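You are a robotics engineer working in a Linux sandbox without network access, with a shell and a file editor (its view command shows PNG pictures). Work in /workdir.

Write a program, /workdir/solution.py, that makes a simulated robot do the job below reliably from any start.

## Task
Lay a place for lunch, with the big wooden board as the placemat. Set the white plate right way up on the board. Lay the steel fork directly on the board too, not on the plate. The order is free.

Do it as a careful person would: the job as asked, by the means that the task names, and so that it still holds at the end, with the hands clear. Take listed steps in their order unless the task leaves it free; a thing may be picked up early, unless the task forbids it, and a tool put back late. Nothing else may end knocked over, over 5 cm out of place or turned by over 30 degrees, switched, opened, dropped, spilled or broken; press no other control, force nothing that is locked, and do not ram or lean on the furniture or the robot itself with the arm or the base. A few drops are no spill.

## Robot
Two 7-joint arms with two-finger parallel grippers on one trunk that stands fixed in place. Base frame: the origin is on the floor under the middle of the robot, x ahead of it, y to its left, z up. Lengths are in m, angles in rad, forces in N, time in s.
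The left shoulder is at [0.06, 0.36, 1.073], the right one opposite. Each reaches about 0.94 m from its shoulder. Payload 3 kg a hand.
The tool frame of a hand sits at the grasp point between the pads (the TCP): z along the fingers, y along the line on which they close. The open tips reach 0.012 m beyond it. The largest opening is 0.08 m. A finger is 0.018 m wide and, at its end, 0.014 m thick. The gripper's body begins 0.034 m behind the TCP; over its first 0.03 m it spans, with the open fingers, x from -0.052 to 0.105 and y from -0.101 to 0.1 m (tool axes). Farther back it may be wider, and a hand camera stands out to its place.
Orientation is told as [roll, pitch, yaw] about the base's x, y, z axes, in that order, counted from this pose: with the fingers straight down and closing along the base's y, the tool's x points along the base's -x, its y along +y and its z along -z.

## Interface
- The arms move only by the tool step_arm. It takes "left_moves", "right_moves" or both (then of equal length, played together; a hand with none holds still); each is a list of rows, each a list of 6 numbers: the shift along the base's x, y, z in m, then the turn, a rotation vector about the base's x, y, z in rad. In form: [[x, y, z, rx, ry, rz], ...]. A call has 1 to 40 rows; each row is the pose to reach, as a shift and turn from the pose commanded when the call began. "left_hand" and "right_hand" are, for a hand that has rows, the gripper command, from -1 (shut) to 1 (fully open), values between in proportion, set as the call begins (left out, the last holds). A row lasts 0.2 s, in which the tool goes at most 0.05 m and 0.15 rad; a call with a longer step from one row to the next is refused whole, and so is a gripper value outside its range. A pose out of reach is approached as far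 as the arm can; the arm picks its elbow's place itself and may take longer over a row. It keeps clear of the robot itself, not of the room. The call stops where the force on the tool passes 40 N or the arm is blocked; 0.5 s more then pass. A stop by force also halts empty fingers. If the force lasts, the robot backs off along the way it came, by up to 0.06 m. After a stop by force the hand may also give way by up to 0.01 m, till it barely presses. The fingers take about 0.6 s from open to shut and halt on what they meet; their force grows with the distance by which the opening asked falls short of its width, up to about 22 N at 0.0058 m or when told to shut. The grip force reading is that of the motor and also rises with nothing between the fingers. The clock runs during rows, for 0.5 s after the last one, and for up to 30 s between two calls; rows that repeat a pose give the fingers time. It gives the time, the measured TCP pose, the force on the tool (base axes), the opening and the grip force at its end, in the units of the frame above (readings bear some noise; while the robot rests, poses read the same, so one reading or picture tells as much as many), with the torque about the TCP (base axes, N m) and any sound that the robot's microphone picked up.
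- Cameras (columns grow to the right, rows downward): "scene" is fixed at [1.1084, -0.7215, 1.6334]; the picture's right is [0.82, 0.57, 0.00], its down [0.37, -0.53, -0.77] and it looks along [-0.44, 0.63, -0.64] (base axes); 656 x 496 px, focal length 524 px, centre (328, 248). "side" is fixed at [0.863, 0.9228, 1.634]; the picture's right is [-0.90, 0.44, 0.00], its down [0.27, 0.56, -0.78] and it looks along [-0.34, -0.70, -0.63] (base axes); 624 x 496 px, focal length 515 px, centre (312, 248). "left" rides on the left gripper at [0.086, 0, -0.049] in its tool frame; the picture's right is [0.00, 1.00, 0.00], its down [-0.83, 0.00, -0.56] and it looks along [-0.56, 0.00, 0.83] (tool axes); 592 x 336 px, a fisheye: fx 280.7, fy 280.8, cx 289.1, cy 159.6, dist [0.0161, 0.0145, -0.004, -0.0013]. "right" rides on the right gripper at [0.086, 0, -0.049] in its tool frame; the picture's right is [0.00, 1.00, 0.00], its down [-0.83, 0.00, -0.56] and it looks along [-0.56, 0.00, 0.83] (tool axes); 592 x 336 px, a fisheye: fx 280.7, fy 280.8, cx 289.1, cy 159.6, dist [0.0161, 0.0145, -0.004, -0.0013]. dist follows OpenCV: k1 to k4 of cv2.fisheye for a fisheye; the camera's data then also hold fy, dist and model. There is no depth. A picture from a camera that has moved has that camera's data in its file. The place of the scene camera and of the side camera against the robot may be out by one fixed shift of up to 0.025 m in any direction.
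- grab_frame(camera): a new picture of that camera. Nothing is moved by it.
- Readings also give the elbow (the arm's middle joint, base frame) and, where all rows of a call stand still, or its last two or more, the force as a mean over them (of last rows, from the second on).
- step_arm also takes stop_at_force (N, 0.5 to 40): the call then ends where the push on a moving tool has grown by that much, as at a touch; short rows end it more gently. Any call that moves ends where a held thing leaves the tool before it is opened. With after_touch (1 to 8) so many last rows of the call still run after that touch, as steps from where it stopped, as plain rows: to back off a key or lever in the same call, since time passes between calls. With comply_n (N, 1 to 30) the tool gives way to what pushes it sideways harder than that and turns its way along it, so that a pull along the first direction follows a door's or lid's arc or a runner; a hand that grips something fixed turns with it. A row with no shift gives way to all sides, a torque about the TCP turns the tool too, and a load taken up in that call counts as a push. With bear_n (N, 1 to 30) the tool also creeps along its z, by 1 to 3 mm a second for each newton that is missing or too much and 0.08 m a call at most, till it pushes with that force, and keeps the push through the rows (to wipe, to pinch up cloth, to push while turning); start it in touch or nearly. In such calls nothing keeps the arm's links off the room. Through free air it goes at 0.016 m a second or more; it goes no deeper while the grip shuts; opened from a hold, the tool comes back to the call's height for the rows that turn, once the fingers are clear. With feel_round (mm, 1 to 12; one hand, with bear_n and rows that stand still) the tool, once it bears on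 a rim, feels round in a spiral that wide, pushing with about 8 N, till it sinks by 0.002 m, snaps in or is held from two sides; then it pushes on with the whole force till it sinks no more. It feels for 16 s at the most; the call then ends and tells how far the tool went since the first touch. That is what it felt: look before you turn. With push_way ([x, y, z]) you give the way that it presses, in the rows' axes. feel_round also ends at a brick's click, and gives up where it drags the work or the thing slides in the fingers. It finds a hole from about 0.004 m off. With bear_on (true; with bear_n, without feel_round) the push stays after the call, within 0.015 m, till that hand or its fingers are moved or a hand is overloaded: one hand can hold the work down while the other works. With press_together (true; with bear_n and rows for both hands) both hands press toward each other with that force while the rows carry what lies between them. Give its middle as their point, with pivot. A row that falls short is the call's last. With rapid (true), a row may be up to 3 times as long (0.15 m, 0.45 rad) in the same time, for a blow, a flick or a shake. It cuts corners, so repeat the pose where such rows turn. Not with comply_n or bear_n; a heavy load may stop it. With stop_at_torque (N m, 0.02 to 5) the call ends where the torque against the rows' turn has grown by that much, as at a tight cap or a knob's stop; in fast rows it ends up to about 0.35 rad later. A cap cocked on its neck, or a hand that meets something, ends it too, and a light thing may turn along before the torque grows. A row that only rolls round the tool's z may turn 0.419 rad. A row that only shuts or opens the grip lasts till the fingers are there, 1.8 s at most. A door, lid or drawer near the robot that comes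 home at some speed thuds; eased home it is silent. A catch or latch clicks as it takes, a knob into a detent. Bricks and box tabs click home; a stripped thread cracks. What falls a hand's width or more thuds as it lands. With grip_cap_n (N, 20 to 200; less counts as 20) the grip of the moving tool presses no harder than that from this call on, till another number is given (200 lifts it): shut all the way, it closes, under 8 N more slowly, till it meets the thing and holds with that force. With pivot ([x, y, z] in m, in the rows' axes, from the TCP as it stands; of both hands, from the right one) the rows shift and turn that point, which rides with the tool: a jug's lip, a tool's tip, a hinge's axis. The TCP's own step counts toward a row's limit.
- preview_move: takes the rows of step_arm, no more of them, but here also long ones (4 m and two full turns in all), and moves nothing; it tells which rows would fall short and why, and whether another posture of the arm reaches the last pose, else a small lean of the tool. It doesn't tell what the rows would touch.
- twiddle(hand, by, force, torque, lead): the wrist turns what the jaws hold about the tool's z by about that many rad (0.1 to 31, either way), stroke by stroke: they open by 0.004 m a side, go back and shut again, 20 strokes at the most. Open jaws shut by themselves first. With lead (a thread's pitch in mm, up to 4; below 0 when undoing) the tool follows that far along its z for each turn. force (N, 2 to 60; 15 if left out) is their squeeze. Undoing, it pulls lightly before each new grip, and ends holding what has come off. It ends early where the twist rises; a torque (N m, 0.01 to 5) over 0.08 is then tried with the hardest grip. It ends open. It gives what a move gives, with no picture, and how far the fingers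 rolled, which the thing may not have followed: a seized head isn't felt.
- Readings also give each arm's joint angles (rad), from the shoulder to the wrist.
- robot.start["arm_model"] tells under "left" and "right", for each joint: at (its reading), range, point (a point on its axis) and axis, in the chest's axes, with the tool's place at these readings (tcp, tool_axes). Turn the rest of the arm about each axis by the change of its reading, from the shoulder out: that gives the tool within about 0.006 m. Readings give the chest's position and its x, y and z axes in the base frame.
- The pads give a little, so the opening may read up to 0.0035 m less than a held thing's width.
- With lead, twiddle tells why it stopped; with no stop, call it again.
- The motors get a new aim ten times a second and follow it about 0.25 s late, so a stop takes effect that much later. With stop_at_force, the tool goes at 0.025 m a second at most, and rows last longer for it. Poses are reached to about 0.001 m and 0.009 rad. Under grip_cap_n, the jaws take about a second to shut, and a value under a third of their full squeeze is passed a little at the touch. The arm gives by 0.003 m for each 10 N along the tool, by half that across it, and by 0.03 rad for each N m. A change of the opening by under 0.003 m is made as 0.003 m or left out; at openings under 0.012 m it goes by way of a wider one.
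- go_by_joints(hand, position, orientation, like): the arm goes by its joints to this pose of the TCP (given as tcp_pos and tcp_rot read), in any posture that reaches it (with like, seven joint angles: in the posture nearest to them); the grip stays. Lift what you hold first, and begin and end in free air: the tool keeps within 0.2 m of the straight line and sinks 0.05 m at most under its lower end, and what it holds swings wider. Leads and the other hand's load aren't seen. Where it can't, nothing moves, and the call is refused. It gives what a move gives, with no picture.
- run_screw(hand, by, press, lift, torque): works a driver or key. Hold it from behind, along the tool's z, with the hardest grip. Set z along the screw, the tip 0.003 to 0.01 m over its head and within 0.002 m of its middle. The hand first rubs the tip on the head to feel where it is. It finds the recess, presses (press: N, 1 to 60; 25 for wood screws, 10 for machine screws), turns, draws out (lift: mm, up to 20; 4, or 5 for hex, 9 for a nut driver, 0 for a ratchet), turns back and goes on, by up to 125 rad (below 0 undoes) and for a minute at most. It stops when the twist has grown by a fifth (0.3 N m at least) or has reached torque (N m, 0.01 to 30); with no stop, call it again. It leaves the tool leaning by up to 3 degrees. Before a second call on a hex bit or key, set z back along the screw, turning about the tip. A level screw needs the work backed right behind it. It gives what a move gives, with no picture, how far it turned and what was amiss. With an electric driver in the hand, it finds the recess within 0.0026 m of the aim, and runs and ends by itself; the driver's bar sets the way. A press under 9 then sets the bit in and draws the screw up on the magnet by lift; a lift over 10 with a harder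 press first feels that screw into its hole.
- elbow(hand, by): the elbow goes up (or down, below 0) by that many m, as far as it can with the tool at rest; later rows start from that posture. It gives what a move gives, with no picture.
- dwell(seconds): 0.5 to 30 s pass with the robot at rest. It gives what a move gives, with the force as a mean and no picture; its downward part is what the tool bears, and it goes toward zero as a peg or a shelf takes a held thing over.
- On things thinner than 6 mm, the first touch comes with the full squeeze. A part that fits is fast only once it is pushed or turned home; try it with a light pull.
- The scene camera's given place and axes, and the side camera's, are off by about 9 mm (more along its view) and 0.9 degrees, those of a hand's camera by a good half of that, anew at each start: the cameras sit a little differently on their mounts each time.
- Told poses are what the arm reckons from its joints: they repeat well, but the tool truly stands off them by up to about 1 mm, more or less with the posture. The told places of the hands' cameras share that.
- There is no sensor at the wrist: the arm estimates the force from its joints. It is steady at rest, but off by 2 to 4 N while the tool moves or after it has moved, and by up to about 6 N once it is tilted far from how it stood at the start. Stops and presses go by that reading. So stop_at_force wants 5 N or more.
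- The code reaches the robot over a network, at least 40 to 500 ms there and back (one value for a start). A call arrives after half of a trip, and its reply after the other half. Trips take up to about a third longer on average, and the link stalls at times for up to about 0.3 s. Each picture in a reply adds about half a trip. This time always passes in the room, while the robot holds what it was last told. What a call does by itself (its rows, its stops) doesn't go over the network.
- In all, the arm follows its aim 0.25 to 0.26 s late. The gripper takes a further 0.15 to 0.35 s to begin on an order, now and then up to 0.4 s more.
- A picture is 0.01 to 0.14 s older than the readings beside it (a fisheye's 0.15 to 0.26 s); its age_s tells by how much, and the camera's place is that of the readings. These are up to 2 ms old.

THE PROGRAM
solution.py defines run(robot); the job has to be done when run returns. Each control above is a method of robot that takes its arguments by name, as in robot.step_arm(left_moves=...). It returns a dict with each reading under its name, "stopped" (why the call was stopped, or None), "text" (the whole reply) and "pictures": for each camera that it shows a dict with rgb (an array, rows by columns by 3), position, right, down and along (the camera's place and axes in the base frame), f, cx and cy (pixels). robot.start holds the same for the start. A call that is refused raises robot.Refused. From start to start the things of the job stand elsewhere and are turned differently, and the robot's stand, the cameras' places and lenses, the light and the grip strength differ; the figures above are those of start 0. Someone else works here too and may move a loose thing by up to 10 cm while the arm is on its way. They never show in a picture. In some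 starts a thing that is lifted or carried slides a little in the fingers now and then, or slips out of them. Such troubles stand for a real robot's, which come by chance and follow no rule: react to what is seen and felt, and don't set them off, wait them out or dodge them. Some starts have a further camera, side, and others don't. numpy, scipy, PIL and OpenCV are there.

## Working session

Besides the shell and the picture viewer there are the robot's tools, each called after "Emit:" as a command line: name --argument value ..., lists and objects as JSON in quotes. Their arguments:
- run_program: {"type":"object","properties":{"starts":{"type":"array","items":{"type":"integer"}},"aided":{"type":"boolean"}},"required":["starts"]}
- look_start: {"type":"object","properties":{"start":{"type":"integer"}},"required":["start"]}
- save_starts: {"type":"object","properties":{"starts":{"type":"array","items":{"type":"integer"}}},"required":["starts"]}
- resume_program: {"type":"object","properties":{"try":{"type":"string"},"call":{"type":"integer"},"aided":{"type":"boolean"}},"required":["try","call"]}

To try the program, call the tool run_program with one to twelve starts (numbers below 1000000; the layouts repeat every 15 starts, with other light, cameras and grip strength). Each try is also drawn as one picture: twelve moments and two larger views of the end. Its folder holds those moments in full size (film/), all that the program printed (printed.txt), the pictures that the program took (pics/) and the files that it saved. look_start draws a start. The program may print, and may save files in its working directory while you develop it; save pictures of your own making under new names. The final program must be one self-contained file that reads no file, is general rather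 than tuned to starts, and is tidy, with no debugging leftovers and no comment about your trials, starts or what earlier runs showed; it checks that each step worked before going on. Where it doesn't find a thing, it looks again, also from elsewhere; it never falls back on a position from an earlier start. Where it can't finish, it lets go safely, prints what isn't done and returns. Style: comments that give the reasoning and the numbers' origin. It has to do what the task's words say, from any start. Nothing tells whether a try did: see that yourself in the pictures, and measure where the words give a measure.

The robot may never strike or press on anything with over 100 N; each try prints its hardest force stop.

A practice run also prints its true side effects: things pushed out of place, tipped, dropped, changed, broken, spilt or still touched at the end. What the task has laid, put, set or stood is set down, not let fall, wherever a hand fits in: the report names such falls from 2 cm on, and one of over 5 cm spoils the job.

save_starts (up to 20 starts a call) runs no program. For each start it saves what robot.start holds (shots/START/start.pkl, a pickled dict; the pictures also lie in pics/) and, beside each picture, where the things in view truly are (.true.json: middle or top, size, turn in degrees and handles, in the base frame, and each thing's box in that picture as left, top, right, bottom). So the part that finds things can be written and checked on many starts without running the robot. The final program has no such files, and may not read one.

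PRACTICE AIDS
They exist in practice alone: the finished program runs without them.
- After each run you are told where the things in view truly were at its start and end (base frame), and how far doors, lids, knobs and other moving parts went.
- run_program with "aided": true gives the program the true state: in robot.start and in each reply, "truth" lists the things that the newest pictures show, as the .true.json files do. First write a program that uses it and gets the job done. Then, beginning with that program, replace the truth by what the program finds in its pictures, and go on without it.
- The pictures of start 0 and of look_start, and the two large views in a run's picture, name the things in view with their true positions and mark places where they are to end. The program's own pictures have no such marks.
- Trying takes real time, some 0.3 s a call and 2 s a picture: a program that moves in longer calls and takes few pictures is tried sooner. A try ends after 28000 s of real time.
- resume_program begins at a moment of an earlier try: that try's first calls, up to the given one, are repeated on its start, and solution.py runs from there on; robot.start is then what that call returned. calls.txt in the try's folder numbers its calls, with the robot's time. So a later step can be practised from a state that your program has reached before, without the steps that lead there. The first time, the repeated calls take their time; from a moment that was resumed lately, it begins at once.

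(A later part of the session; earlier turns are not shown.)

```bash
cd /workdir && sed -n 420,900p main.py
```

```text
    Unless the `whole` fork has to show, parts outside the picture are left out."""
    along, across = np.mgrid[-120 - reach:121 + reach, -34:35] / 1000
    found = []
    for yaw in fork.yaw + np.arange(-swing, swing + 1e-6, 0.015):
        turned = Fork(fork.middle, yaw)
        rgb, seen = view.sample(turned.at(along, across, np.interp(along, FORK_ALONG, FORK_HIGH)), 0.2)
        # Soft shadows run beside the fork and would pass for tines: only fine detail is kept.
        detail = blur(lightness(rgb), 0.6) - blur(lightness(rgb), 2.0)
        field = edge_field(detail, (1.5, 0.7), 0.02) * seen[..., None]
        shown = seen[reach:len(seen) - reach, 12:-12]
        *body, around = (cv2.matchTemplate(field, FORK_EDGES * part[..., None], cv2.TM_CCORR)
                         for part in FORK_PARTS[:-1] + FORK_PARTS[-1:]
                         if whole or part is FORK_PARTS[-1] or part[shown].sum() > 0.7)
        score = (2 * np.mean(body, 0) + np.min(body, 0)) / 3 - np.maximum(around, 0) if body else 0 * around
        i, j = np.unravel_index(score.argmax(), score.shape)
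        found.append(Fork(turned.at((i - reach) / 1000, (j - 12) / 1000), yaw, float(score.max())))
    return max(found, key=lambda fork: fork.score)


def thin_steel(rgb):
    """Where an edge can be the fork's: inside the counter, or beside grey metal on wood. A median
    over 33 cells wipes the fork out and leaves the borders between surfaces."""
    ground = np.float32(cv2.medianBlur(np.uint8(np.clip(rgb, 0, 255)), 33))
    border = cv2.morphologyEx(np.log(ground + 25), cv2.MORPH_GRADIENT, np.ones((11, 11))).max(2) > 0.25
    vivid = cv2.blur(np.float32(saturation(blur(rgb, 1.5)) > 0.35), (11, 11)) > 0.15
    grey = cv2.dilate(np.uint8(saturation(blur(rgb, 1.0)) < 0.6 * saturation(ground)), np.ones((7, 7)))
    return ~border & np.where(woodness(ground) > 0.5, grey > 0, (paleness(ground) > 0.5) & ~vivid)


def spot_fork(view, board):
    """The outline's best fit, either way round, on the three clearest lone streaks of the fork's
    length. From close by a fork scores over 0.45, anything else under 0.35."""
    step = 0.00125
    points = grid(view.cast(view.centre, board.counter_z), 0.3, 0.3, step)
    points[..., 2] = board.ground(points)
    rgb, seen = view.sample(points + 0.008 * UP)
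    field = edge_field(blur(np.log(rgb + 25), 0.7), (1.5, 1.5), 0.012) * (seen & thin_steel(rgb))[..., None]
    field = cv2.resize(field, None, None, 0.5, 0.5, cv2.INTER_AREA)
    offsets = grid([0, 0, 0], 0.13, 0.13, 2 * step)
    streaks = []
    for yaw in np.radians(np.arange(0, 180, 3)):
        along, across = np.abs(offsets @ heading(yaw)), np.abs(offsets @ heading(yaw + np.pi / 2))
        on = (along < 0.095) & (across < 0.006)
        around = (along < 0.13) & (across < 0.022) & ((along > 0.105) | (across > 0.014))
        score = cv2.filter2D(field @ np.float32([np.cos(2 * yaw), -np.sin(2 * yaw)]), -1,
                             on / on.sum() - around / around.sum(), borderType=cv2.BORDER_CONSTANT)
        for _ in range(2):
            i, j = np.unravel_index(score.argmax(), score.shape)
            streaks.append(Fork(points[2 * i, 2 * j], yaw, float(score.max())))
            cv2.circle(score, (int(j), int(i)), 25, -1.0, -1)
    best = []
    for streak in sorted(streaks, key=lambda streak: -streak.score):
        if len(best) < 3 and all(np.linalg.norm(streak.middle - other.middle) > 0.06 for other in best):
            best.append(streak)
    return max((fit_fork(view, Fork(streak.middle, streak.yaw + way), 30, 0.12)
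                for streak in best for way in (0, np.pi)), key=lambda fork: fork.score)


def spot_timer(views, near, counter_z):
    """Points on the red cap of the kitchen timer, the one tall thing that stands among the cutlery."""
    points = grid([*near[:2], counter_z + TIMER_HEIGHT], 0.25, 0.25, 0.003)
    red = np.zeros(points.shape[:2], bool)
    for view in views:
        # The cap's middle lies some 6 mm under its top. Unlike wood, it has no more green than blue.
        rgb, seen = view.sample(points - 0.006 * UP, 0.55)
        r, g, b = np.moveaxis(blur(rgb, 0.7), -1, 0)
        red |= seen & (r > 1.7 * g + 10) & (g - b < 0.25 * (r - g))
    return points[cv2.morphologyEx(np.uint8(red), cv2.MORPH_OPEN, np.ones((3, 3))) > 0]


# ---------------------------------------------------------------- the arms

class Arm:
    """One arm with its hand camera. `side` is 1 for the left and -1 for its mirror image."""

    def __init__(self, robot, name):
        self.robot, self.name, self.readings = robot, name, robot.start
        self.side = 1 if name == "left" else -1
        self.mount, self.views, self.matches = np.zeros(6), [], []
        # With the fingers down, the hand twists over the range of the wrist's last joint.
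        self.twist_range = sorted(self.side * np.array(robot.start["arm_model"][name]["range"][-1]))

    @property
    def position(self):
        return np.array(self.readings[f"{self.name}_tcp_pos"], float)

    @property
    def axes(self):
        return Rotation.from_euler("xyz", self.readings[f"{self.name}_tcp_rot"]).as_matrix() @ FINGERS_DOWN

    @property
    def opening(self):
        return self.readings[f"{self.name}_grip_width"]

    @property
    def holds(self):
        """The plate's rim is 4 mm thick and the fork's neck 5 mm wide; shut on air reads 0."""
        return 0.002 < self.opening < 0.027 and self.readings[f"{self.name}_grasp_force"] > 8

    def unwrap(self, twist):
        middle = np.mean(self.twist_range)
        return middle + wrap(twist - middle)

    def nearest_twist(self, twist):
        low, high = self.twist_range
        return np.clip(self.unwrap(twist), low + 0.3, high - 0.3)

    def _angles(self, axes):
        """The twist and the lean that `hand_axes` makes these axes from."""
        way = np.cross(-UP, axes[:, 2])
        lean = way / np.sinc(np.arccos(np.clip(-axes[2, 2], -1, 1)) / np.pi)
        level = turn(-lean) @ axes @ FINGERS_DOWN
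        return np.r_[self.unwrap(np.arctan2(level[1, 0], level[0, 0])), lean]

    def _path(self, position, axes, step):
        """Poses along a straight line, twisting the way that the wrist's range allows."""
        start, end = np.r_[self.position, self._angles(self.axes)], np.r_[position, self._angles(axes)]
        way = end - start
        rows = max(np.linalg.norm(way[:3]) / step, (abs(way[3]) + np.linalg.norm(way[4:])) / 0.13, 1)
        return [(pose[:3], hand_axes(pose[3], pose[4:]))
                for pose in np.linspace(start, end, int(np.ceil(rows)) + 1)[1:]]

    def _rows(self, poses):
        return [[*map(float, position - self.position),
                 *map(float, Rotation.from_matrix(axes @ self.axes.T).as_rotvec())] for position, axes in poses]

    def _step(self, rows, opening=None, **options):
        if opening is not None:
            options[f"{self.name}_hand"] = 2 * opening / FULL_OPENING - 1
        self.readings = self.robot.step_arm(**{f"{self.name}_moves": rows}, **options)
        return self.readings["stopped"] is None

    def move(self, position, axes=None, step=0.04, opening=None, **options):
        """Go straight to this pose; tell whether it was reached."""
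        axes = self.axes if axes is None else axes
        while True:
            # 22 rows turn by less than half a circle. The last is repeated, as the arm lags by a row.
            path = self._path(position, axes, step)
            part = path[:22]
            free = self._step(self._rows(part + part[-1:]), opening, **options)
            there = np.linalg.norm(self.position - part[-1][0]) < 0.005 and np.abs(self.axes - part[-1][1]).max() < 0.06
            if not (free and there) or len(part) == len(path):
                return free and there

    def grip(self, opening):
        """Six rows cover the gripper's delay of up to 0.75 s and its travel."""
        self._step([[0.0] * 6] * 6, opening)

    def touch_down(self, z):
        """Go down to a touch that is due at height z; tell whether it came there. The force
        estimate wanders by 4 N, so the stop is set at 6 N, and an early one is tried again."""
        for force in (6, 9):
            self.move([*self.position[:2], z - 0.01], step=0.0035, stop_at_force=force)
            if self.position[2] < z + 0.005:
                return self.readings["stopped"] is not None
        return False

    def rise(self, z, **options):
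        if self.position[2] < z:
            self.move([*self.position[:2], z], **options)

    def reaches(self, position, axes):
        path = self._path(position, axes, 0.1)
        rows = self._rows(path[::-2][::-1])
        return "every row is in reach" in self.robot.preview_move(**{f"{self.name}_moves": rows})["text"]

    def swing(self, position, axes, joints):
        """Go to this pose in the posture nearest to these joint angles."""
        orientation = Rotation.from_matrix(axes @ FINGERS_DOWN).as_euler("xyz")
        self.readings = self.robot.go_by_joints(hand=self.name, position=[*map(float, position)],
                                                orientation=[*map(float, orientation)], like=joints)

    def look(self):
        # A fisheye's picture is up to 0.26 s older than its readings: the arm has to be at rest.
        self.readings = self.robot.dwell(seconds=0.5)
        picture = self.robot.grab_frame(camera=self.name)["pictures"][self.name]
        self.views.append(View(picture, self.mount, self.opening))
        return self.views[-1]

    def look_at(self, point, distance, twist=0.0, pitch=0.0):
        """A picture with `point` in its middle. A `pitch` above 0 makes the camera look more
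        steeply down. Where the arm is too short, the fingers lean outwards."""
        twist = self.nearest_twist(twist)
        for outwards in (0.0, 0.2, 0.4):
            axes = hand_axes(twist, pitch * heading(twist + np.pi / 2) - outwards * heading(np.pi / 2))
            position = point - axes @ (CAMERA_PLACE + distance * CAMERA_AXES[:, 2])
            if self.reaches(position, axes):
                break
        self.move(position, axes, opening=FULL_OPENING)
        return self.look()


# ---------------------------------------------------------------- the job

# Where the left camera looks to see its half of the work area, the right one mirrored: the point's
# x and y, the camera's distance, twist and pitch. The first three differ in twist and pitch by
# about 1 rad, which tells the mount's error from the counter's height.
LOOKOUTS = [(0.78, 0.18, 0.42, -0.2, 0.1), (0.78, 0.38, 0.34, 1.2, 0.4), (0.78, 0.42, 0.34, -1.2, 0.4),
            (0.80, 0.42, 0.36, 0.0, 0.1), (0.72, 0.58, 0.34, 0.3, 0.2), (0.90, 0.35, 0.36, 0.0, 0.0),
            (0.62, 0.30, 0.34, 0.0, 0.4), (0.72, 0.05, 0.34, -0.8, 0.1)]
# The plate's lip rises at 28 degrees; fingers at that slope lie flat on it and keep the plate level.
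LIP_SLOPE = np.radians(28)
# With the fingers nearly level, the wrist has room to work only when rolled aside like this.
SIDE_POSTURE = [0.0, 0.0, 0.2, 2.3, -1.75, 0.45, 0.45]
ATTEMPTS = 6


def rim_grip(arm, plate, yaw):
    """The tool's pose for pinching the rim from heading `yaw`. It goes in by 11 mm, so that the tips
    stay within the 25 mm by which the plate overhangs a bowl. The camera is on the outer side."""
    level = hand_axes(yaw - arm.side * np.pi / 2, (LIP_SLOPE - np.pi / 2) * heading(yaw + np.pi / 2))
    rim = -PLATE_RADIUS * heading(yaw) - 0.001 * UP
    return plate.middle + plate.axes @ (rim + 0.011 * level[:, 2]), plate.axes @ level


class Job:
    def __init__(self, robot):
        self.left, self.right = self.arms = Arm(robot, "left"), Arm(robot, "right")
        self.counter_z = 0.9  # a kitchen counter's usual height, until the survey has measured it
        self.board = self.plate = self.fork = self.plate_arm = self.fork_arm = None

    # -- looking

    def look_out(self, arm, lookout):
        x, y, distance, twist, pitch = lookout
        return arm.look_at(np.array([x, arm.side * y, self.counter_z]), distance, arm.side * twist, pitch)

    def park(self, arm):
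        position = np.array([0.5, arm.side * 0.42, self.counter_z + 0.3])
        if np.linalg.norm(arm.position - position) > 0.01:
            arm.rise(self.counter_z + 0.18)
            arm.move(position, FINGERS_DOWN, opening=FULL_OPENING)

    def take_turn(self, arm):
        """Only one hand is over the counter at a time."""
        self.park(self.right if arm is self.left else self.left)
        arm.rise(self.counter_z + 0.13)

    def calibrate(self, arm):
        """Look from three sides, and from more if too few speckles could be matched. Returns
        the counter's height as this camera measures it."""
        z = self.counter_z
        for count, lookout in enumerate(LOOKOUTS, 1):
            self.look_out(arm, lookout)
            if count < 3:
                continue
            for reach in (0.025, 0.006):
                arm.matches = [match for a, b in itertools.combinations(arm.views, 2)
                               for match in match_speckles(a, b, z, reach)]
                z, agreeing = fit_mount(arm.matches, arm.mount, z, 0.02)
            if agreeing >= 60 and len(arm.matches) >= 3:
                break
        self.park(arm)
        return z

    def refine(self, arm, view):
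        """Add a picture to the calibration, which is then best in the posture that it was taken in."""
        for earlier in arm.views[:3]:
            arm.matches += match_speckles(view, earlier, self.counter_z, 0.006)
        fit_mount(arm.matches, arm.mount, self.counter_z, 1e-5)

    def survey(self):
        """Calibrate both cameras, measure the board, and give each thing to the hand on its side."""
        self.counter_z = np.mean([self.calibrate(arm) for arm in self.arms])
        for arm in self.arms:
            fit_mount(arm.matches, arm.mount, self.counter_z, 1e-5)
        views = self.left.views + self.right.views
        self.find_board(views)
        steepest = self.left.views[2], self.right.views[2]
        self.plate, self.fork = (max((spot(view, self.board) for view in steepest), key=lambda thing: thing.score)
                                 for spot in (spot_plate, spot_fork))
        self.plate_arm, self.fork_arm = (self.left if self.board.local(thing.middle)[1] > 0 else self.right
                                         for thing in (self.plate, self.fork))

    def find_board(self, views):
        for lookout in LOOKOUTS:
            if views:
                self.board = spot_board(views, self.counter_z)
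                if self.board.score > 0.55:
                    return
            for arm in self.arms:
                self.take_turn(arm)
                views = views + [self.look_out(arm, lookout)]
        raise Trouble("the board was not found")

    def pictures(self, arm, near):
        """Fresh pictures for a search: of where the thing was last seen, then of the whole counter."""
        self.take_turn(arm)
        for twist in (0.0, -0.9):
            yield arm.look_at(near, 0.33, arm.side * twist, 0.15)
        for hand in (arm, self.right if arm is self.left else self.left):
            for lookout in LOOKOUTS:
                self.take_turn(hand)
                yield self.look_out(hand, lookout)

    # -- the plate

    def inspect_plate(self, guess):
        """Look down at the plate from close by; tell whether it was found there."""
        arm = self.plate_arm
        self.take_turn(arm)
        view = arm.look_at(guess.middle, 0.26, -arm.side * 1.2)
        plate = spot_plate(view, self.board)
        if plate.score < 0.3:
            return False
        self.plate = fit_plate([view], plate)
        return self.plate.score > 0.7

    def find_plate(self):
        if self.plate.score > 0.3 and self.inspect_plate(self.plate):
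            return
        for view in self.pictures(self.plate_arm, self.plate.middle):
            guess = spot_plate(view, self.board)
            if guess.score > 0.25 and self.inspect_plate(guess):
                return
        raise Trouble("the plate was not found")

    def plate_in_place(self):
        """Level, at the board's height, and with no more than 1 cm of the rim beyond its edge."""
        plate = self.plate
        return (self.board.inset(plate.middle) > PLATE_RADIUS - 0.01 and np.linalg.norm(plate.lean) < 0.09
                and abs(plate.middle[2] - PLATE_HEIGHT - self.board.middle[2]) < 0.008)

    def pick_plate(self):
        arm, from_above = self.plate_arm, self.plate_arm.views[-1]
        # Pointing a little outwards keeps the wrist from lining up with the forearm.
        yaw = arm.side * 0.3
        grip, axes = rim_grip(arm, self.plate, yaw)
        # A swing may sink by 0.05, and the gripper's body hangs 0.07 under the TCP.
        arm.swing(grip - 0.07 * axes[:, 2] + 0.15 * UP, axes, SIDE_POSTURE)
        arm.move(grip - 0.05 * axes[:, 2] + 0.11 * UP, axes, opening=0.04)
        from_the_side = arm.look()
        self.refine(arm, from_the_side)
        plate = fit_plate([from_above, from_the_side], self.plate)
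        if plate.score < 0.75:
            return False
        self.plate = plate
        grip, axes = rim_grip(arm, plate, yaw)
        before = grip - 0.045 * axes[:, 2]
        if (arm.move(before, axes) and plate_still_there(arm.look(), plate)
                and arm.move(grip, axes, 0.01, stop_at_force=10) and plate_still_there(arm.look(), plate)):
            arm.grip(0.0)
            if arm.holds and arm.opening < 0.008:
                return True
            arm.grip(0.04)
        arm.move(before, axes, 0.015)
        return False

    def place_plate(self):
        """The gripper's body reaches 0.07 under the TCP, so it has to stay in front of the board:
        the rim comes 14 mm inside the front edge. The plate leaves the fork's side a little wider."""
        arm, board = self.plate_arm, self.board
        middle = (board.middle + (PLATE_RADIUS + 0.014 - BOARD_DEPTH / 2) * board.back
                  - self.fork_arm.side * 0.03 * board.left + PLATE_HEIGHT * UP)
        goal, axes = rim_grip(arm, Plate(middle), board.yaw)
        # The plate sags by up to 0.03 at its far side, and has to clear the bowl under it.
        lifted = arm.position + 0.06 * UP
        clear = lifted + min(0.19 / np.linalg.norm((goal - lifted)[:2]), 1) * (goal - lifted) * [1, 1, 0]
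        for position, way, step in ((lifted, arm.axes, 0.009), (clear, axes, 0.02),
                                    (goal + 0.065 * UP, axes, 0.02), (goal + 0.033 * UP, axes, 0.012)):
            arm.move(position, way, step)
            self.plate = Plate(arm.position + (PLATE_RADIUS - 0.01) * board.back, score=1.0)
            if not arm.holds:
                return False
        # The lower fingertip touches first, 11 mm before a level plate would; its far side has sagged
        # onto the board by then.
        landed = arm.touch_down(goal[2] + 0.011) and arm.holds
        self.release_plate()
        return landed

    def release_plate(self):
        """Open by 12 mm while moving half as far, so that the lower finger stays put; then back out."""
        arm = self.plate_arm
        arm.move(arm.position + 0.006 * arm.side * arm.axes[:, 1], step=0.002, opening=0.016)
        arm.grip(0.016)
        arm.move(arm.position - 0.06 * unit(arm.axes[:, 2] * [1, 1, 0]), step=0.008)

    def lay_plate(self):
        laid = self.pick_plate() and self.place_plate()
        self.plate_arm.rise(self.counter_z + 0.22)
        return laid

    # -- the fork

    def inspect_fork(self, guess):
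        """Look along the fork from close by, following it if it isn't where it was expected."""
        arm = self.fork_arm
        for _ in range(2):
            self.take_turn(arm)
            fork = spot_fork(arm.look_at(guess.middle, 0.23, guess.yaw), self.board)
            if fork.score > 0.4:
                self.fork = fork
                return True
            if fork.score < 0.25 or np.linalg.norm(fork.middle - guess.middle) > 0.15:
                break
            guess = fork
        return False

    def find_fork(self):
        if self.fork.score > 0.25 and self.inspect_fork(self.fork):
            return
        for view in self.pictures(self.fork_arm, self.fork.middle):
            guess = spot_fork(view, self.board)
            if guess.score > 0.25 and self.inspect_fork(guess):
                return
        raise Trouble("the fork was not found")

    def fork_in_place(self):
        """All of it on the board, and clear of the plate."""
        line = self.fork.at(FORK_ALONG)
        from_plate = np.linalg.norm((line - self.plate.middle)[:, :2], axis=1) - PLATE_RADIUS
        return bool(np.all(np.minimum(self.board.inset(line), from_plate) > FORK_HALF + 0.004))

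    def fork_grips(self, timer):
        """Ways to grip the fork as (along it, the tool's axes, opening), best first: near its middle,
        upright, the fingers on its own level and the gripper's body clear of the timer."""
        arm, fork, grips = self.fork_arm, self.fork, []
        forwards, sideways = heading(fork.yaw), heading(fork.yaw + np.pi / 2)
        for along, flip, roll, pitch, opening in itertools.product(
                (-0.027, -0.008, -0.045), (0, np.pi), (0, -0.11, 0.11, -0.2, 0.2),
                (0, -0.25, 0.25, -0.45, 0.45), (0.036, 0.022)):
            twist = arm.unwrap(fork.yaw + flip)
            if twist != arm.nearest_twist(twist) and abs(twist - arm.nearest_twist(twist)) > 1e-6:
                continue
            axes = hand_axes(twist, roll * forwards + pitch * sideways)
            cost = 20 * abs(along + 0.027) + 0.1 * flip + 6 * abs(roll) + 2 * abs(pitch) + 20 * (0.036 - opening)
            # Rolled fingers end higher, and need the arch of the neck.
            cost += 150 * abs(roll) * (-0.008 - along)
            reach = opening / 2 + FINGER_THICK + 0.003
            cost += 150 * np.ptp(self.board.ground(fork.at(along + np.array([[-0.012], [0.012]]), [-reach, reach])))
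            x, y, z = ((timer - fork.at(along, 0, FINGER_TIP + 0.002)) @ axes).T
            under_body = (np.abs(x - 0.0265) < 0.0785 + 0.004) & (np.abs(y) < 0.1 + 0.004)
            cost += 600 * np.max(0.003 - 0.034 - z[under_body], initial=0.0)
            grips.append((cost, along, axes, opening))
        return [grip[1:] for grip in sorted(grips, key=lambda grip: grip[0])]

    def fork_still_there(self):
        fork = fit_fork(self.fork_arm.look(), self.fork, 9, 0.06, whole=False)
        if fork.score < 0.35:
            return False
        self.fork = fork
        return True

    def pick_fork(self):
        """Returns where along the fork it is held, or None."""
        arm = self.fork_arm
        self.refine(arm, arm.views[-1])
        timer = spot_timer(arm.views, self.fork.middle, self.counter_z)
        for along, axes, opening in self.fork_grips(timer):
            if all(arm.reaches(self.fork.at(along, 0, height), axes) for height in (0.06, FINGER_TIP)):
                break
        else:
            raise Trouble("the fork is out of reach")
        arm.move(self.fork.at(along, 0, 0.11), axes, opening=opening)
        arm.move(self.fork.at(along, 0, 0.05), axes)
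        if not self.fork_still_there():
            return None
        spot = self.fork.at(along)
        tips = np.array([(x, y, FINGER_TIP) for x in (-0.009, 0.009)
                         for y in (-opening / 2 - FINGER_THICK, opening / 2 + FINGER_THICK)]) @ axes.T
        # The middle between the tips is aimed at the fork, and their lowest corner will touch.
        tcp = spot - tips.mean(0)
        tcp[2] = self.board.ground(spot) - tips[:, 2].min()
        arm.move(tcp + 0.018 * UP, axes, 0.012)
        if not arm.touch_down(tcp[2]):
            return None
        # Backing off keeps the tips from scraping; rolled fingers rise by themselves as they shut.
        arm.move(arm.position + max(0.0025 - abs(axes[2, 1]) * opening / 3, 0.0005) * UP)
        if not self.fork_still_there() or abs((self.fork.at(along) - spot) @ axes[:, 1]) > opening / 2 - 0.005:
            return None
        arm.grip(0.0)
        return along if arm.holds else None

    def place_fork(self, along):
        """It goes midway between the plate and the board's end, its tines away from the diner."""
        arm, board = self.fork_arm, self.board
        rim = arm.side * board.local(self.plate.middle)[1] + PLATE_RADIUS if self.plate_in_place() else 0.07
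        goal = Fork(board.middle + arm.side * (rim + BOARD_LENGTH / 2) / 2 * board.left, board.yaw)
        # The hand keeps its pitch against the fork, so that the fork comes down level.
        held, height = arm.position - self.fork.at(along), arm.position[2] - board.ground(arm.position)
        turned = turn((goal.yaw - self.fork.yaw) * UP)
```

```bash
cd /workdir && sed -n 900,1400p main.py; cat devtail.py dev.sh summ.py
```

```text
        turned = turn((goal.yaw - self.fork.yaw) * UP)
        axes = turned @ arm.axes
        axes = turn(np.cross(axes[:, 1], unit(axes[:, 1] * [1, 1, 0]))) @ axes
        tcp = goal.at(along) + turned @ held
        tcp[2] = board.middle[2] + height
        # Lifted just over the timer, it is turned halfway, where the counter lies under all of it.
        lifted = np.r_[arm.position[:2], self.counter_z + height + TIMER_HEIGHT + 0.008]
        halfway = (lifted + tcp) / 2
        halfway = np.r_[(halfway - min(board.local(halfway)[0], 0) * board.back)[:2], lifted[2]]
        for position, way, step in ((lifted, arm.axes, 0.013), (halfway, axes, 0.03),
                                    (tcp + 0.035 * UP, axes, 0.03), (tcp + 0.015 * UP, axes, 0.01)):
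            arm.move(position, way, step)
            if not arm.holds:
                self.fork = Fork([*arm.position[:2], board.ground(arm.position)], 0.0)
                return False
        landed = arm.touch_down(tcp[2]) and arm.holds
        arm.move(arm.position + 0.002 * UP, opening=0.028)
        arm.grip(0.028)
        self.fork = Fork(goal.middle, goal.yaw, 1.0)
        return landed

    def lay_fork(self):
        along = self.pick_fork()
        laid = along is not None and self.place_fork(along)
        if along is None:
            self.fork.score = 0.0
            self.fork_arm.grip(0.028)
        self.fork_arm.rise(self.counter_z + 0.13, step=0.025)
        return laid

    # -- the whole

    def see_to(self, name, find, in_place, lay, laid):
        """Lay a thing till a picture shows it in place. One that fell there is laid anew."""
        for _ in range(ATTEMPTS):
            find()
            if laid and in_place():
                return
            laid = lay()
        find()
        if not in_place():
            raise Trouble(f"the {name} could not be laid on the board")

    def work(self):
        self.survey()
        self.see_to("plate", self.find_plate, self.plate_in_place, self.lay_plate, False)
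        self.see_to("fork", self.find_fork, self.fork_in_place, self.lay_fork, False)
        self.see_to("plate", self.find_plate, self.plate_in_place, self.lay_plate, True)


def run(robot):
    job = Job(robot)
    try:
        job.work()
        print("Done: the plate and the fork lie on the board.")
    except (Trouble, robot.Refused) as trouble:
        print(f"Not done: {trouble}.")
    for arm in job.arms:
        job.park(arm)


# ---- development wrapper
import pickle, time, traceback
np.set_printoptions(precision=4, suppress=True, linewidth=170)
_out = []; _pics = []
def _fmt(v):
    if isinstance(v,(Board,Plate,Fork)): return f"{type(v).__name__}({v.middle} {np.round(getattr(v,'yaw',None) if hasattr(v,'yaw') else v.lean,3)} s={v.score:.2f})"
    if isinstance(v,np.ndarray) and v.size>9: return f"array{v.shape}"
    return str(v)
def _trace(owner,name,extra=None):
    f=owner[name] if isinstance(owner,dict) else getattr(owner,name)
    def g(*a,**k):
        r=f(*a,**k)
        if not(name=='fit_fork' and k.get('whole',True)): _out.append(f"  {name} -> {_fmt(r)} {extra(*a,**k) if extra else ''}")
        return r
    owner.__setitem__(name,g) if isinstance(owner,dict) else setattr(owner,name,g)
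for _n in('spot_board','fit_board','spot_plate','fit_plate','spot_fork','fit_fork','spot_timer'): _trace(globals(),_n)
_trace(globals(),'fit_mount',lambda m,mount,z,s:f"{len(m)} pairs {mount}")
for _n in [n for n in vars(Job) if n.startswith(('pick_','place_','lay_','draw_')) or n.endswith('_in_place')]: _trace(Job,_n)
_trace(Arm,'touch_down',lambda s,z:f"due {z:.4f} at {s.position[2]:.4f}")
class _Spy:
    def __init__(s,r): s.r=r; s.start=r.start; s.Refused=r.Refused; s.last=r.start; s.n=0
    def __getattr__(s,name):
        def g(**k):
            rep=getattr(s.r,name)(**k); s.n+=1
            if name=='grab_frame':
                c=k['camera']; _pics.append(dict(cam=c,pic=rep['pictures'][c],opening=s.last.get(c+'_grip_width'),truth=rep.get('truth'),n=s.n)); _out.append(f"{s.n} picture {len(_pics)-1} {c}")
            elif name=='preview_move':
                if 'every row' not in rep['text']: _out.append(f"{s.n} preview: {rep['text'][:150]}")
            elif name=='dwell': s.last=rep
            else:
                s.last=rep; h=k.get('hand') or ('left' if 'left_moves' in k else 'right')
                _out.append(f"{s.n} t={rep['clock']:.0f} {h} {rep[h+'_tcp_pos']} {rep[h+'_tcp_rot']} w={rep[h+'_grip_width']} F={rep[h+'_wrist_force']} "+(str(rep[h+'_joint angles']) if name!='step_arm' or abs(rep[h+'_tcp_rot'][0])>0.8 else '')+f" G={rep[h+'_grasp_force']} "+((rep['stopped'] or '')[:60] if 'as was asked' in (rep['stopped'] or '') else (rep['stopped'] or '')[:400])+(' REACH' if 'out of reach' in rep['text'] else '')+str(rep.get('sound','') or ''))
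                if rep['stopped'] and 'as was asked' not in rep['stopped']:
                    _out.append('STOP '+rep['text'].replace('\n','; ')[:900]); s.grab_frame(camera=h); s.grab_frame(camera='scene')
            return rep
        return g
_run=run
def run(robot):
    try: _run(_Spy(robot))
    except Exception: print(traceback.format_exc()[-900:]); _out.append(traceback.format_exc())
    finally:
        open('out.txt','w').write('\n'.join(_out)+'\n'); pickle.dump(_pics,open('log.pkl','wb'))
#!/bin/sh
cat main.py devtail.py "$@" > solution.py && python -c "import solution"
import sys,glob,re
for d in sorted(glob.glob(f'runs/{sys.argv[1]}_*')):
    t=open(d+'/out.txt').read()
    ev=re.findall(r'^  ((?:pick|place|draw)_\w+) -> (\S+)',t,re.M)
    print(d[-9:],' '.join(f"{a}={b}" for a,b in ev),'| pics',t.count(' picture '),'previews',t.count('preview:'),'REACH',t.count('REACH'),'STOP',t.count('\nSTOP'),'TB' if 'Traceback' in t else '')
```

```bash
cd /workdir && ./dev.sh && cp main.py tmp/main_v2.py && ls runs | tail -5
```

```text
008_start204
008_start205
008_start206
009_start201
010_start200
```

Emit:
run_program --starts '[207,208,209,210,211,212,213,214]'

```text
start 207: the program ran to its end; ended at 128 s after 90 calls; force stops 0; side effects: none; picture: runs/011_start207/film.png
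truly, at the start (base frame, m): side plate middle [0.77, 0.35, 0.982], turned -180.0 degrees; large chopping board middle [0.72, -0.085, 0.919], turned -90.0 degrees; fork middle [0.779, -0.52, 0.921], turned -114.0 degrees
truly, at the end (base frame, m): side plate middle [0.77, 0.35, 0.982], turned -180.0 degrees; large chopping board middle [0.72, -0.085, 0.919], turned -90.0 degrees; fork middle [0.779, -0.52, 0.921], turned -114.0 degrees; cereal bowl middle [0.77, 0.35, 0.944], turned -180.0 degrees
truly, parts that move: toaster browning dial turns from 0 (shut) to 250 (open) degrees: 100 at the start, 100 to 100 on the way, 100 at the end; toaster cancel button slides from 0 (shut) to 2 (open) mm: -0 at the start, -0 to -0 on the way, -0 at the end; toaster lever slides from 0 (shut) to 76 (open) mm: -0 at the start, -0 to -0 on the way, -0 at the end; dial turns from 0 (shut) to 355 (open) degrees: 0 at the start, 0 to 0 on the way, 0 at the end
Not done: the plate could not be laid on the board.

start 208: the program ran to its end; ended at 180 s after 114 calls; force stops 0; side effects: none; picture: runs/011_start208/film.png
truly, at the start (base frame, m): side plate middle [0.72, 0.35, 0.982], turned -180.0 degrees; large chopping board middle [0.67, -0.085, 0.919], turned -90.0 degrees; fork middle [0.801, -0.547, 0.921], turned -80.0 degrees; cereal bowl middle [0.72, 0.35, 0.944], turned -180.0 degrees; shallow drawer middle [0.791, 0.085, 0.775], slid to 0.0 (shut 0.0, open 0.37)
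truly, at the end (base frame, m): side plate middle [0.72, 0.35, 0.982], turned -180.0 degrees; large chopping board middle [0.67, -0.085, 0.919], turned -90.0 degrees; fork middle [0.801, -0.547, 0.921], turned -80.0 degrees; cereal bowl middle [0.72, 0.35, 0.944], turned -180.0 degrees
truly, parts that move: shallow drawer slides from 0 (shut) to 370 (open) mm: 0 at the start, 0 to 0 on the way, 0 at the end; toaster browning dial turns from 0 (shut) to 250 (open) degrees: 100 at the start, 100 to 100 on the way, 100 at the end; toaster cancel button slides from 0 (shut) to 2 (open) mm: -0 at the start, -0 to -0 on the way, -0 at the end; toaster lever slides from 0 (shut) to 76 (open) mm: -0 at the start, -0 to -0 on the way, -0 at the end; dial turns from 0 (shut) to 355 (open) degrees: 0 at the start, 0 to 0 on the way, 0 at the end
Not done: the plate could not be laid on the board.

start 209: the program ran to its end; ended at 155 s after 95 calls; force stops 0; side effects: none; picture: runs/011_start209/film.png
truly, at the start (base frame, m): side plate middle [0.82, 0.35, 0.982], turned 180.0 degrees; large chopping board middle [0.77, -0.085, 0.919], turned -90.0 degrees; fork middle [0.706, -0.427, 0.921], turned 85.0 degrees; cereal bowl middle [0.82, 0.35, 0.944], turned 180.0 degrees
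truly, at the end (base frame, m): side plate middle [0.739, -0.055, 0.938], turned 164.0 degrees; large chopping board middle [0.77, -0.085, 0.919], turned -90.0 degrees; fork middle [0.761, -0.233, 0.939], turned 0.0 degrees; cereal bowl middle [0.82, 0.35, 0.944], turned 180.0 degrees
truly, parts that move: toaster browning dial turns from 0 (shut) to 250 (open) degrees: 100 at the start, 100 to 100 on the way, 100 at the end; toaster cancel button slides from 0 (shut) to 2 (open) mm: -0 at the start, -0 to -0 on the way, -0 at the end; toaster lever slides from 0 (shut) to 76 (open) mm: -0 at the start, -0 to -0 on the way, -0 at the end; dial turns from 0 (shut) to 355 (open) degrees: 0 at the start, 0 to 0 on the way, 0 at the end; shallow drawer slides from 0 (shut) to 370 (open) mm: 0 at the start, 0 to 0 on the way, 0 at the end
Done: the plate and the fork lie on the board.

start 210: the program ran to its end; ended at 204 s after 130 calls; force stops 0; side effects: none; picture: runs/011_start210/film.png
truly, at the start (base frame, m): side plate middle [0.82, 0.4, 0.982], turned -180.0 degrees; large chopping board middle [0.77, -0.035, 0.919], turned -90.0 degrees; fork middle [0.782, -0.449, 0.921], turned -50.0 degrees; cereal bowl middle [0.82, 0.4, 0.944], turned -180.0 degrees
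truly, at the end (base frame, m): side plate middle [0.742, -0.005, 0.938], turned 162.0 degrees; large chopping board middle [0.77, -0.035, 0.919], turned -90.0 degrees; fork middle [0.774, -0.184, 0.939], turned 0.0 degrees; cereal bowl middle [0.82, 0.4, 0.944], turned -180.0 degrees
truly, parts that move: toaster browning dial turns from 0 (shut) to 250 (open) degrees: 100 at the start, 100 to 100 on the way, 100 at the end; dial turns from 0 (shut) to 355 (open) degrees: 0 at the start, 0 to 0 on the way, 0 at the end; toaster cancel button slides from 0 (shut) to 2 (open) mm: -0 at the start, -0 to -0 on the way, -0 at the end; toaster lever slides from 0 (shut) to 76 (open) mm: -0 at the start, -0 to -0 on the way, -0 at the end; shallow drawer slides from 0 (shut) to 370 (open) mm: 0 at the start, 0 to 0 on the way, 0 at the end
Done: the plate and the fork lie on the board.

start 211: the program ran to its end; ended at 161 s after 114 calls; force stops 0; side effects: none; picture: runs/011_start211/film.png
truly, at the start (base frame, m): side plate middle [0.72, 0.3, 0.982], turned -180.0 degrees; large chopping board middle [0.67, -0.135, 0.919], turned -90.0 degrees; fork middle [0.774, -0.525, 0.921], turned -64.0 degrees; cereal bowl middle [0.72, 0.3, 0.944], turned -180.0 degrees
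truly, at the end (base frame, m): side plate middle [0.72, 0.3, 0.982], turned -180.0 degrees; large chopping board middle [0.67, -0.135, 0.919], turned -90.0 degrees; fork middle [0.774, -0.525, 0.921], turned -64.0 degrees; cereal bowl middle [0.72, 0.3, 0.944], turned -180.0 degrees
truly, parts that move: toaster browning dial turns from 0 (shut) to 250 (open) degrees: 100 at the start, 100 to 100 on the way, 100 at the end; toaster cancel button slides from 0 (shut) to 2 (open) mm: -0 at the start, -0 to -0 on the way, -0 at the end; toaster lever slides from 0 (shut) to 76 (open) mm: -0 at the start, -0 to -0 on the way, -0 at the end; dial turns from 0 (shut) to 355 (open) degrees: 0 at the start, 0 to 0 on the way, 0 at the end; shallow drawer slides from 0 (shut) to 370 (open) mm: 0 at the start, 0 to 0 on the way, 0 at the end
Not done: the plate could not be laid on the board.

start 212: the program ran to its end; ended at 261 s after 155 calls; force stops 0; side effects: none; picture: runs/011_start212/film.png
truly, at the start (base frame, m): side plate middle [0.77, 0.35, 0.982], turned -180.0 degrees; large chopping board middle [0.72, -0.085, 0.919], turned -90.0 degrees; fork middle [0.834, -0.53, 0.921], turned -65.0 degrees; cereal bowl middle [0.77, 0.35, 0.944], turned -180.0 degrees; shallow drawer middle [0.841, 0.085, 0.775], slid to 0.0 (shut 0.0, open 0.37)
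truly, at the end (base frame, m): side plate middle [0.69, -0.054, 0.938], turned 163.0 degrees; large chopping board middle [0.72, -0.085, 0.919], turned -90.0 degrees; fork middle [0.714, -0.233, 0.939], turned 0.0 degrees; cereal bowl middle [0.77, 0.35, 0.944], turned -180.0 degrees
truly, parts that move: shallow drawer slides from 0 (shut) to 370 (open) mm: 0 at the start, 0 to 0 on the way, 0 at the end; toaster browning dial turns from 0 (shut) to 250 (open) degrees: 100 at the start, 100 to 100 on the way, 100 at the end; toaster cancel button slides from 0 (shut) to 2 (open) mm: -0 at the start, -0 to -0 on the way, -0 at the end; toaster lever slides from 0 (shut) to 76 (open) mm: -0 at the start, -0 to -0 on the way, -0 at the end; dial turns from 0 (shut) to 355 (open) degrees: 0 at the start, 0 to 0 on the way, 0 at the end
Done: the plate and the fork lie on the board.

start 213: the program ran to its end; ended at 148 s after 94 calls; force stops 0; side effects: none; picture: runs/011_start213/film.png
truly, at the start (base frame, m): side plate middle [0.77, 0.35, 0.982], turned 180.0 degrees; large chopping board middle [0.72, -0.085, 0.919], turned -90.0 degrees; fork middle [0.688, -0.533, 0.921], turned 61.0 degrees; cereal bowl middle [0.77, 0.35, 0.944], turned 180.0 degrees
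truly, at the end (base frame, m): side plate middle [0.69, -0.053, 0.938], turned 162.0 degrees; large chopping board middle [0.72, -0.085, 0.919], turned -90.0 degrees; fork middle [0.711, -0.232, 0.939], turned -1.0 degrees; cereal bowl middle [0.77, 0.35, 0.944], turned 180.0 degrees
truly, parts that move: toaster browning dial turns from 0 (shut) to 250 (open) degrees: 100 at the start, 100 to 100 on the way, 100 at the end; toaster cancel button slides from 0 (shut) to 2 (open) mm: -0 at the start, -0 to -0 on the way, -0 at the end; toaster lever slides from 0 (shut) to 76 (open) mm: -0 at the start, -0 to -0 on the way, -0 at the end; dial turns from 0 (shut) to 355 (open) degrees: 0 at the start, 0 to 0 on the way, 0 at the end; shallow drawer slides from 0 (shut) to 370 (open) mm: 0 at the start, 0 to 0 on the way, 0 at the end; food cupboard door turns from 0 (shut) to 98 (open) degrees: 0 at the start, 0 to 0 on the way, 0 at the end
Done: the plate and the fork lie on the board.

start 214: the program ran to its end; ended at 150 s after 94 calls; force stops 0; side effects: none; picture: runs/011_start214/film.png
truly, at the start (base frame, m): side plate middle [0.77, 0.35, 0.982], turned 180.0 degrees; large chopping board middle [0.72, -0.085, 0.919], turned -90.0 degrees; fork middle [0.755, -0.504, 0.921], turned 113.0 degrees; cereal bowl middle [0.77, 0.35, 0.944], turned 180.0 degrees
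truly, at the end (base frame, m): side plate middle [0.77, 0.35, 0.982], turned 180.0 degrees; large chopping board middle [0.72, -0.085, 0.919], turned -90.0 degrees; fork middle [0.755, -0.504, 0.921], turned 113.0 degrees; cereal bowl middle [0.77, 0.35, 0.944], turned 180.0 degrees
truly, parts that move: toaster browning dial turns from 0 (shut) to 250 (open) degrees: 100 at the start, 100 to 100 on the way, 100 at the end; toaster cancel button slides from 0 (shut) to 2 (open) mm: -0 at the start, -0 to -0 on the way, -0 at the end; toaster lever slides from 0 (shut) to 76 (open) mm: -0 at the start, -0 to -0 on the way, -0 at the end; dial turns from 0 (shut) to 355 (open) degrees: 0 at the start, 0 to 0 on the way, 0 at the end; shallow drawer slides from 0 (shut) to 370 (open) mm: 0 at the start, 0 to 0 on the way, 0 at the end
Not done: the plate could not be laid on the board.
```

```bash
cd /workdir && python summ.py 011; cut -c1-220 runs/011_start207/out.txt | head -90
```

```text
_start207 pick_plate=False pick_plate=False pick_plate=False pick_plate=False pick_plate=False pick_plate=False | pics 19 previews 2 REACH 0 STOP 0 
_start208 pick_plate=False pick_plate=False pick_plate=False pick_plate=False pick_plate=False pick_plate=False | pics 25 previews 2 REACH 0 STOP 0 
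_start209 pick_plate=True place_plate=True pick_fork=-0.027 place_fork=True | pics 16 previews 2 REACH 0 STOP 0 
_start210 pick_plate=False pick_plate=False pick_plate=True place_plate=True pick_fork=None pick_fork=-0.027 place_fork=True | pics 23 previews 2 REACH 0 STOP 0 
_start211 pick_plate=False pick_plate=False pick_plate=False pick_plate=False pick_plate=False pick_plate=False | pics 25 previews 2 REACH 0 STOP 0 
_start212 pick_plate=False pick_plate=False pick_plate=False pick_plate=True place_plate=True pick_fork=None pick_fork=-0.027 place_fork=True | pics 29 previews 3 REACH 0 STOP 0 
_start213 pick_plate=True place_plate=True pick_fork=-0.027 place_fork=True | pics 16 previews 2 REACH 0 STOP 0 
_start214 pick_plate=False pick_plate=False pick_plate=False pick_plate=False pick_plate=False pick_plate=False | pics 20 previews 2 REACH 0 STOP 0 
2 t=4 left [0.6642, 0.2035, 1.2125] [0.002, 0.096, -0.203] w=0.08 F=[-0.5, 2.6, 0.7]  G=0.2 
4 picture 0 left
5 preview: left hand would fall short: row 7 (row 7: the arm is stretched; short by 0.009 m and 0.052 rad; no clear posture reaches the last pose from here; it d
7 t=9 left [0.7283, 0.3739, 1.15] [-0.195, 0.331, 1.171] w=0.08 F=[0.0, 0.8, 0.9]  G=0.0 
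9 picture 1 left
11 t=15 left [0.7721, 0.4189, 1.1551] [0.082, 0.299, -0.9] w=0.08 F=[-0.1, -0.8, 1.2]  G=0.1 
12 t=17 left [0.778, 0.4256, 1.1548] [0.002, 0.396, -1.196] w=0.08 F=[-1.6, -0.8, 0.7]  G=0.2 
14 picture 2 left
  fit_mount -> (np.float64(0.9154008688154919), 398) 3 pairs [ 0.0015 -0.0017  0.0043 -0.0017 -0.0012  0.0043]
  fit_mount -> (np.float64(0.9154919505036905), 418) 3 pairs [ 0.0016 -0.0018  0.0042 -0.0019 -0.0014  0.0044]
15 t=23 left [0.4998, 0.4199, 1.2008] [0.0, 0.002, -0.005] w=0.08 F=[0.6, 1.8, 0.9]  G=0.1 
17 t=25 right [0.664, -0.2037, 1.2121] [-0.004, 0.099, 0.202] w=0.08 F=[0.9, 1.5, 0.6]  G=0.1 
19 picture 3 right
20 preview: right hand would fall short: row 7 (row 7: the arm is stretched; short by 0.008 m and 0.052 rad; no clear posture reaches the last pose from here; it 
22 t=30 right [0.7289, -0.3739, 1.1506] [0.197, 0.328, -1.171] w=0.08 F=[-0.6, 2.2, -0.7]  G=0.0 
24 picture 4 right
26 t=37 right [0.7719, -0.4189, 1.1548] [-0.078, 0.297, 0.904] w=0.08 F=[-0.3, 2.1, -1.0]  G=0.1 
27 t=38 right [0.778, -0.4255, 1.1552] [-0.004, 0.405, 1.199] w=0.08 F=[0.0, 2.2, -0.6]  G=0.1 
29 picture 5 right
  fit_mount -> (np.float64(0.9185031163364028), 648) 3 pairs [ 0.0005  0.0055  0.0066 -0.0047  0.0041 -0.006 ]
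  fit_mount -> (np.float64(0.9188616289270337), 605) 3 pairs [ 0.0005  0.0054  0.0062 -0.0053  0.0043 -0.0061]
30 t=44 right [0.4994, -0.42, 1.2] [-0.004, -0.004, 0.0] w=0.08 F=[-0.4, -0.2, -1.4]  G=0.0 
  fit_mount -> (np.float64(0.9171767746537018), 418) 3 pairs [ 0.0016 -0.0015  0.0026 -0.0019 -0.0019  0.0059]
  fit_mount -> (np.float64(0.9171768057783832), 605) 3 pairs [ 0.0005  0.005   0.0079 -0.0053  0.0038 -0.0045]
  fit_board -> Board([ 0.7164 -0.0854  0.9352] 0.004 s=0.73) 
  spot_board -> Board([ 0.7164 -0.0854  0.9352] 0.004 s=0.73) 
  spot_plate -> Plate([0.7689 0.3479 0.9962] [0. 0.] s=0.58) 
  spot_plate -> Plate([ 0.7281 -0.4198  0.9322] [0. 0.] s=0.10) 
  spot_fork -> Fork([0.9916 0.6884 0.9172] -1.706 s=0.20) 
  spot_fork -> Fork([ 0.7822 -0.5145  0.9172] -1.974 s=0.60) 
31 t=51 right [0.5, -0.4196, 1.2176] [0.002, 0.004, 0.0] w=0.08 F=[0.4, 1.3, -1.7]  G=0.1 
33 t=54 left [0.7476, 0.4033, 1.1627] [-0.002, 0.0, -1.201] w=0.08 F=[0.1, -0.8, 1.5]  G=0.0 
35 picture 6 left
  spot_plate -> Plate([0.7711 0.3494 0.9922] [0. 0.] s=0.75) 
  fit_plate -> Plate([0.7697 0.3525 0.9987] [0.    0.002] s=0.93) 
36 t=58 left [0.625, 0.3081, 1.1756] [1.082, -0.002, -1.272] w=0.08 F=[0.0, 1.4, 1.5] [-0.072, -0.271, 0.113, 2.349, -1.531, 0.281, 0.15] G=0.1 
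37 t=59 left [0.6416, 0.3121, 1.1259] [1.078, 0.005, -1.27] w=0.04 F=[-0.9, 2.6, 0.0] [-0.084, -0.154, 0.127, 2.309, -1.778, 0.298, 0.396] G=0.0 
39 picture 7 left
  fit_mount -> (np.float64(0.9171767746537834), 418) 3 pairs [ 0.0016 -0.0015  0.0026 -0.0019 -0.0019  0.0059]
  fit_plate -> Plate([0.7669 0.3503 0.9938] [-0.018 -0.031] s=0.58) 
  pick_plate -> False 
40 t=62 left [0.642, 0.3127, 1.137] [1.078, 0.005, -1.27] w=0.04 F=[-0.3, 2.4, -2.3] [-0.086, -0.168, 0.124, 2.306, -1.724, 0.291, 0.339] G=0.0 
  lay_plate -> False 
42 t=65 left [0.7472, 0.4082, 1.1651] [0.0, 0.0, -1.199] w=0.08 F=[0.6, 1.1, -0.3]  G=0.0 
44 picture 8 left
  spot_plate -> Plate([0.7702 0.3489 0.9922] [0. 0.] s=0.74) 
  fit_plate -> Plate([0.7694 0.3527 0.9986] [-0.     0.003] s=0.92) 
45 t=70 left [0.6245, 0.3077, 1.1753] [1.079, 0.0, -1.274] w=0.08 F=[1.1, 2.5, -0.3] [-0.065, -0.271, 0.108, 2.351, -1.522, 0.281, 0.14] G=0.0 
46 t=72 left [0.6418, 0.3137, 1.1261] [1.08, 0.0, -1.265] w=0.04 F=[-1.3, 2.4, 0.7] [-0.08, -0.154, 0.12, 2.309, -1.782, 0.302, 0.407] G=0.0 
48 picture 9 left
  fit_mount -> (np.float64(0.9171767746537798), 418) 3 pairs [ 0.0016 -0.0015  0.0026 -0.0019 -0.0019  0.0059]
  fit_plate -> Plate([0.7664 0.3503 0.9933] [-0.011 -0.03 ] s=0.50) 
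  pick_plate -> False 
49 t=74 left [0.6419, 0.3136, 1.1381] [1.082, 0.0, -1.266] w=0.04 F=[-0.1, 2.2, -1.8] [-0.08, -0.169, 0.119, 2.307, -1.726, 0.295, 0.347] G=0.0 
  lay_plate -> False 
51 t=77 left [0.7478, 0.4082, 1.1647] [0.0, -0.004, -1.199] w=0.08 F=[-1.4, 0.4, 0.8]  G=0.1 
53 picture 10 left
  spot_plate -> Plate([0.7707 0.3482 0.9922] [0. 0.] s=0.76) 
  fit_plate -> Plate([0.7696 0.3527 0.9987] [-0.001  0.004] s=0.92) 
54 t=82 left [0.6241, 0.3072, 1.1756] [1.077, 0.002, -1.273] w=0.08 F=[0.9, 2.7, 1.6] [-0.024, -0.272, 0.075, 2.351, -1.518, 0.293, 0.131] G=0.0 
55 t=83 left [0.6429, 0.3139, 1.127] [1.079, 0.002, -1.271] w=0.04 F=[-1.0, 1.1, 1.7] [-0.042, -0.15, 0.082, 2.306, -1.782, 0.3, 0.396] G=0.0 
57 picture 11 left
  fit_mount -> (np.float64(0.917176774653785), 418) 3 pairs [ 0.0016 -0.0015  0.0026 -0.0019 -0.0019  0.0059]
  fit_plate -> Plate([0.769  0.3517 0.9952] [0.004 0.027] s=0.63) 
  pick_plate -> False 
58 t=86 left [0.6427, 0.3139, 1.137] [1.079, 0.002, -1.271] w=0.04 F=[-1.7, 3.4, -1.0] [-0.044, -0.166, 0.08, 2.304, -1.731, 0.293, 0.342] G=0.0 
  lay_plate -> False 
60 t=89 left [0.7474, 0.4078, 1.1655] [0.003, 0.0, -1.199] w=0.08 F=[-0.5, -0.1, -0.3]  G=0.1 
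62 picture 12 left
  spot_plate -> Plate([0.771  0.3485 0.9922] [0. 0.] s=0.75) 
  fit_plate -> Plate([0.7697 0.3526 0.9988] [-0.001  0.004] s=0.93) 
63 t=94 left [0.6246, 0.3071, 1.1757] [1.082, 0.002, -1.27] w=0.08 F=[-0.5, 2.9, 1.3] [-0.058, -0.271, 0.106, 2.349, -1.527, 0.29, 0.147] G=0.0 
64 t=95 left [0.6421, 0.3144, 1.1268] [1.073, -0.004, -1.269] w=0.04 F=[-0.2, 2.1, 1.6] [-0.075, -0.152, 0.11, 2.307, -1.772, 0.29, 0.393] G=0.1 
66 picture 13 left
  fit_mount -> (np.float64(0.9171767746537832), 418) 3 pairs [ 0.0016 -0.0015  0.0026 -0.0019 -0.0019  0.0059]
  fit_plate -> Plate([0.7691 0.3517 0.9954] [0.003 0.029] s=0.63) 
  pick_plate -> False 
67 t=98 left [0.6423, 0.3142, 1.1377] [1.073, -0.003, -1.269] w=0.04 F=[-0.5, 2.1, -0.9] [-0.075, -0.168, 0.108, 2.306, -1.717, 0.283, 0.335] G=0.1 
  lay_plate -> False 
69 t=101 left [0.7481, 0.4071, 1.1651] [-0.001, -0.002, -1.206] w=0.08 F=[-0.7, 1.1, 0.6]  G=0.1 
71 picture 14 left
  spot_plate -> Plate([0.7707 0.3488 0.9922] [0. 0.] s=0.76) 
  fit_plate -> Plate([0.7699 0.3527 0.999 ] [-0.001  0.004] s=0.93) 
72 t=105 left [0.625, 0.3081, 1.1769] [1.077, 0.002, -1.272] w=0.08 F=[-0.7, 1.1, 1.4] [-0.065, -0.272, 0.108, 2.349, -1.508, 0.283, 0.126] G=0.2 
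73 t=106 left [0.642, 0.3127, 1.1263] [1.077, 0.002, -1.272] w=0.04 F=[-1.0, 2.1, 0.5] [-0.08, -0.152, 0.122, 2.307, -1.777, 0.295, 0.394] G=0.0 
75 picture 15 left
  fit_mount -> (np.float64(0.9171767746537834), 418) 3 pairs [ 0.0016 -0.0015  0.0026 -0.0019 -0.0019  0.0059]
  fit_plate -> Plate([0.7692 0.3517 0.9955] [0.003 0.028] s=0.62) 
  pick_plate -> False 
76 t=109 left [0.642, 0.3128, 1.1373] [1.077, 0.002, -1.272] w=0.04 F=[-1.1, 1.9, -0.5] [-0.082, -0.168, 0.119, 2.306, -1.721, 0.286, 0.335] G=0.0 
```

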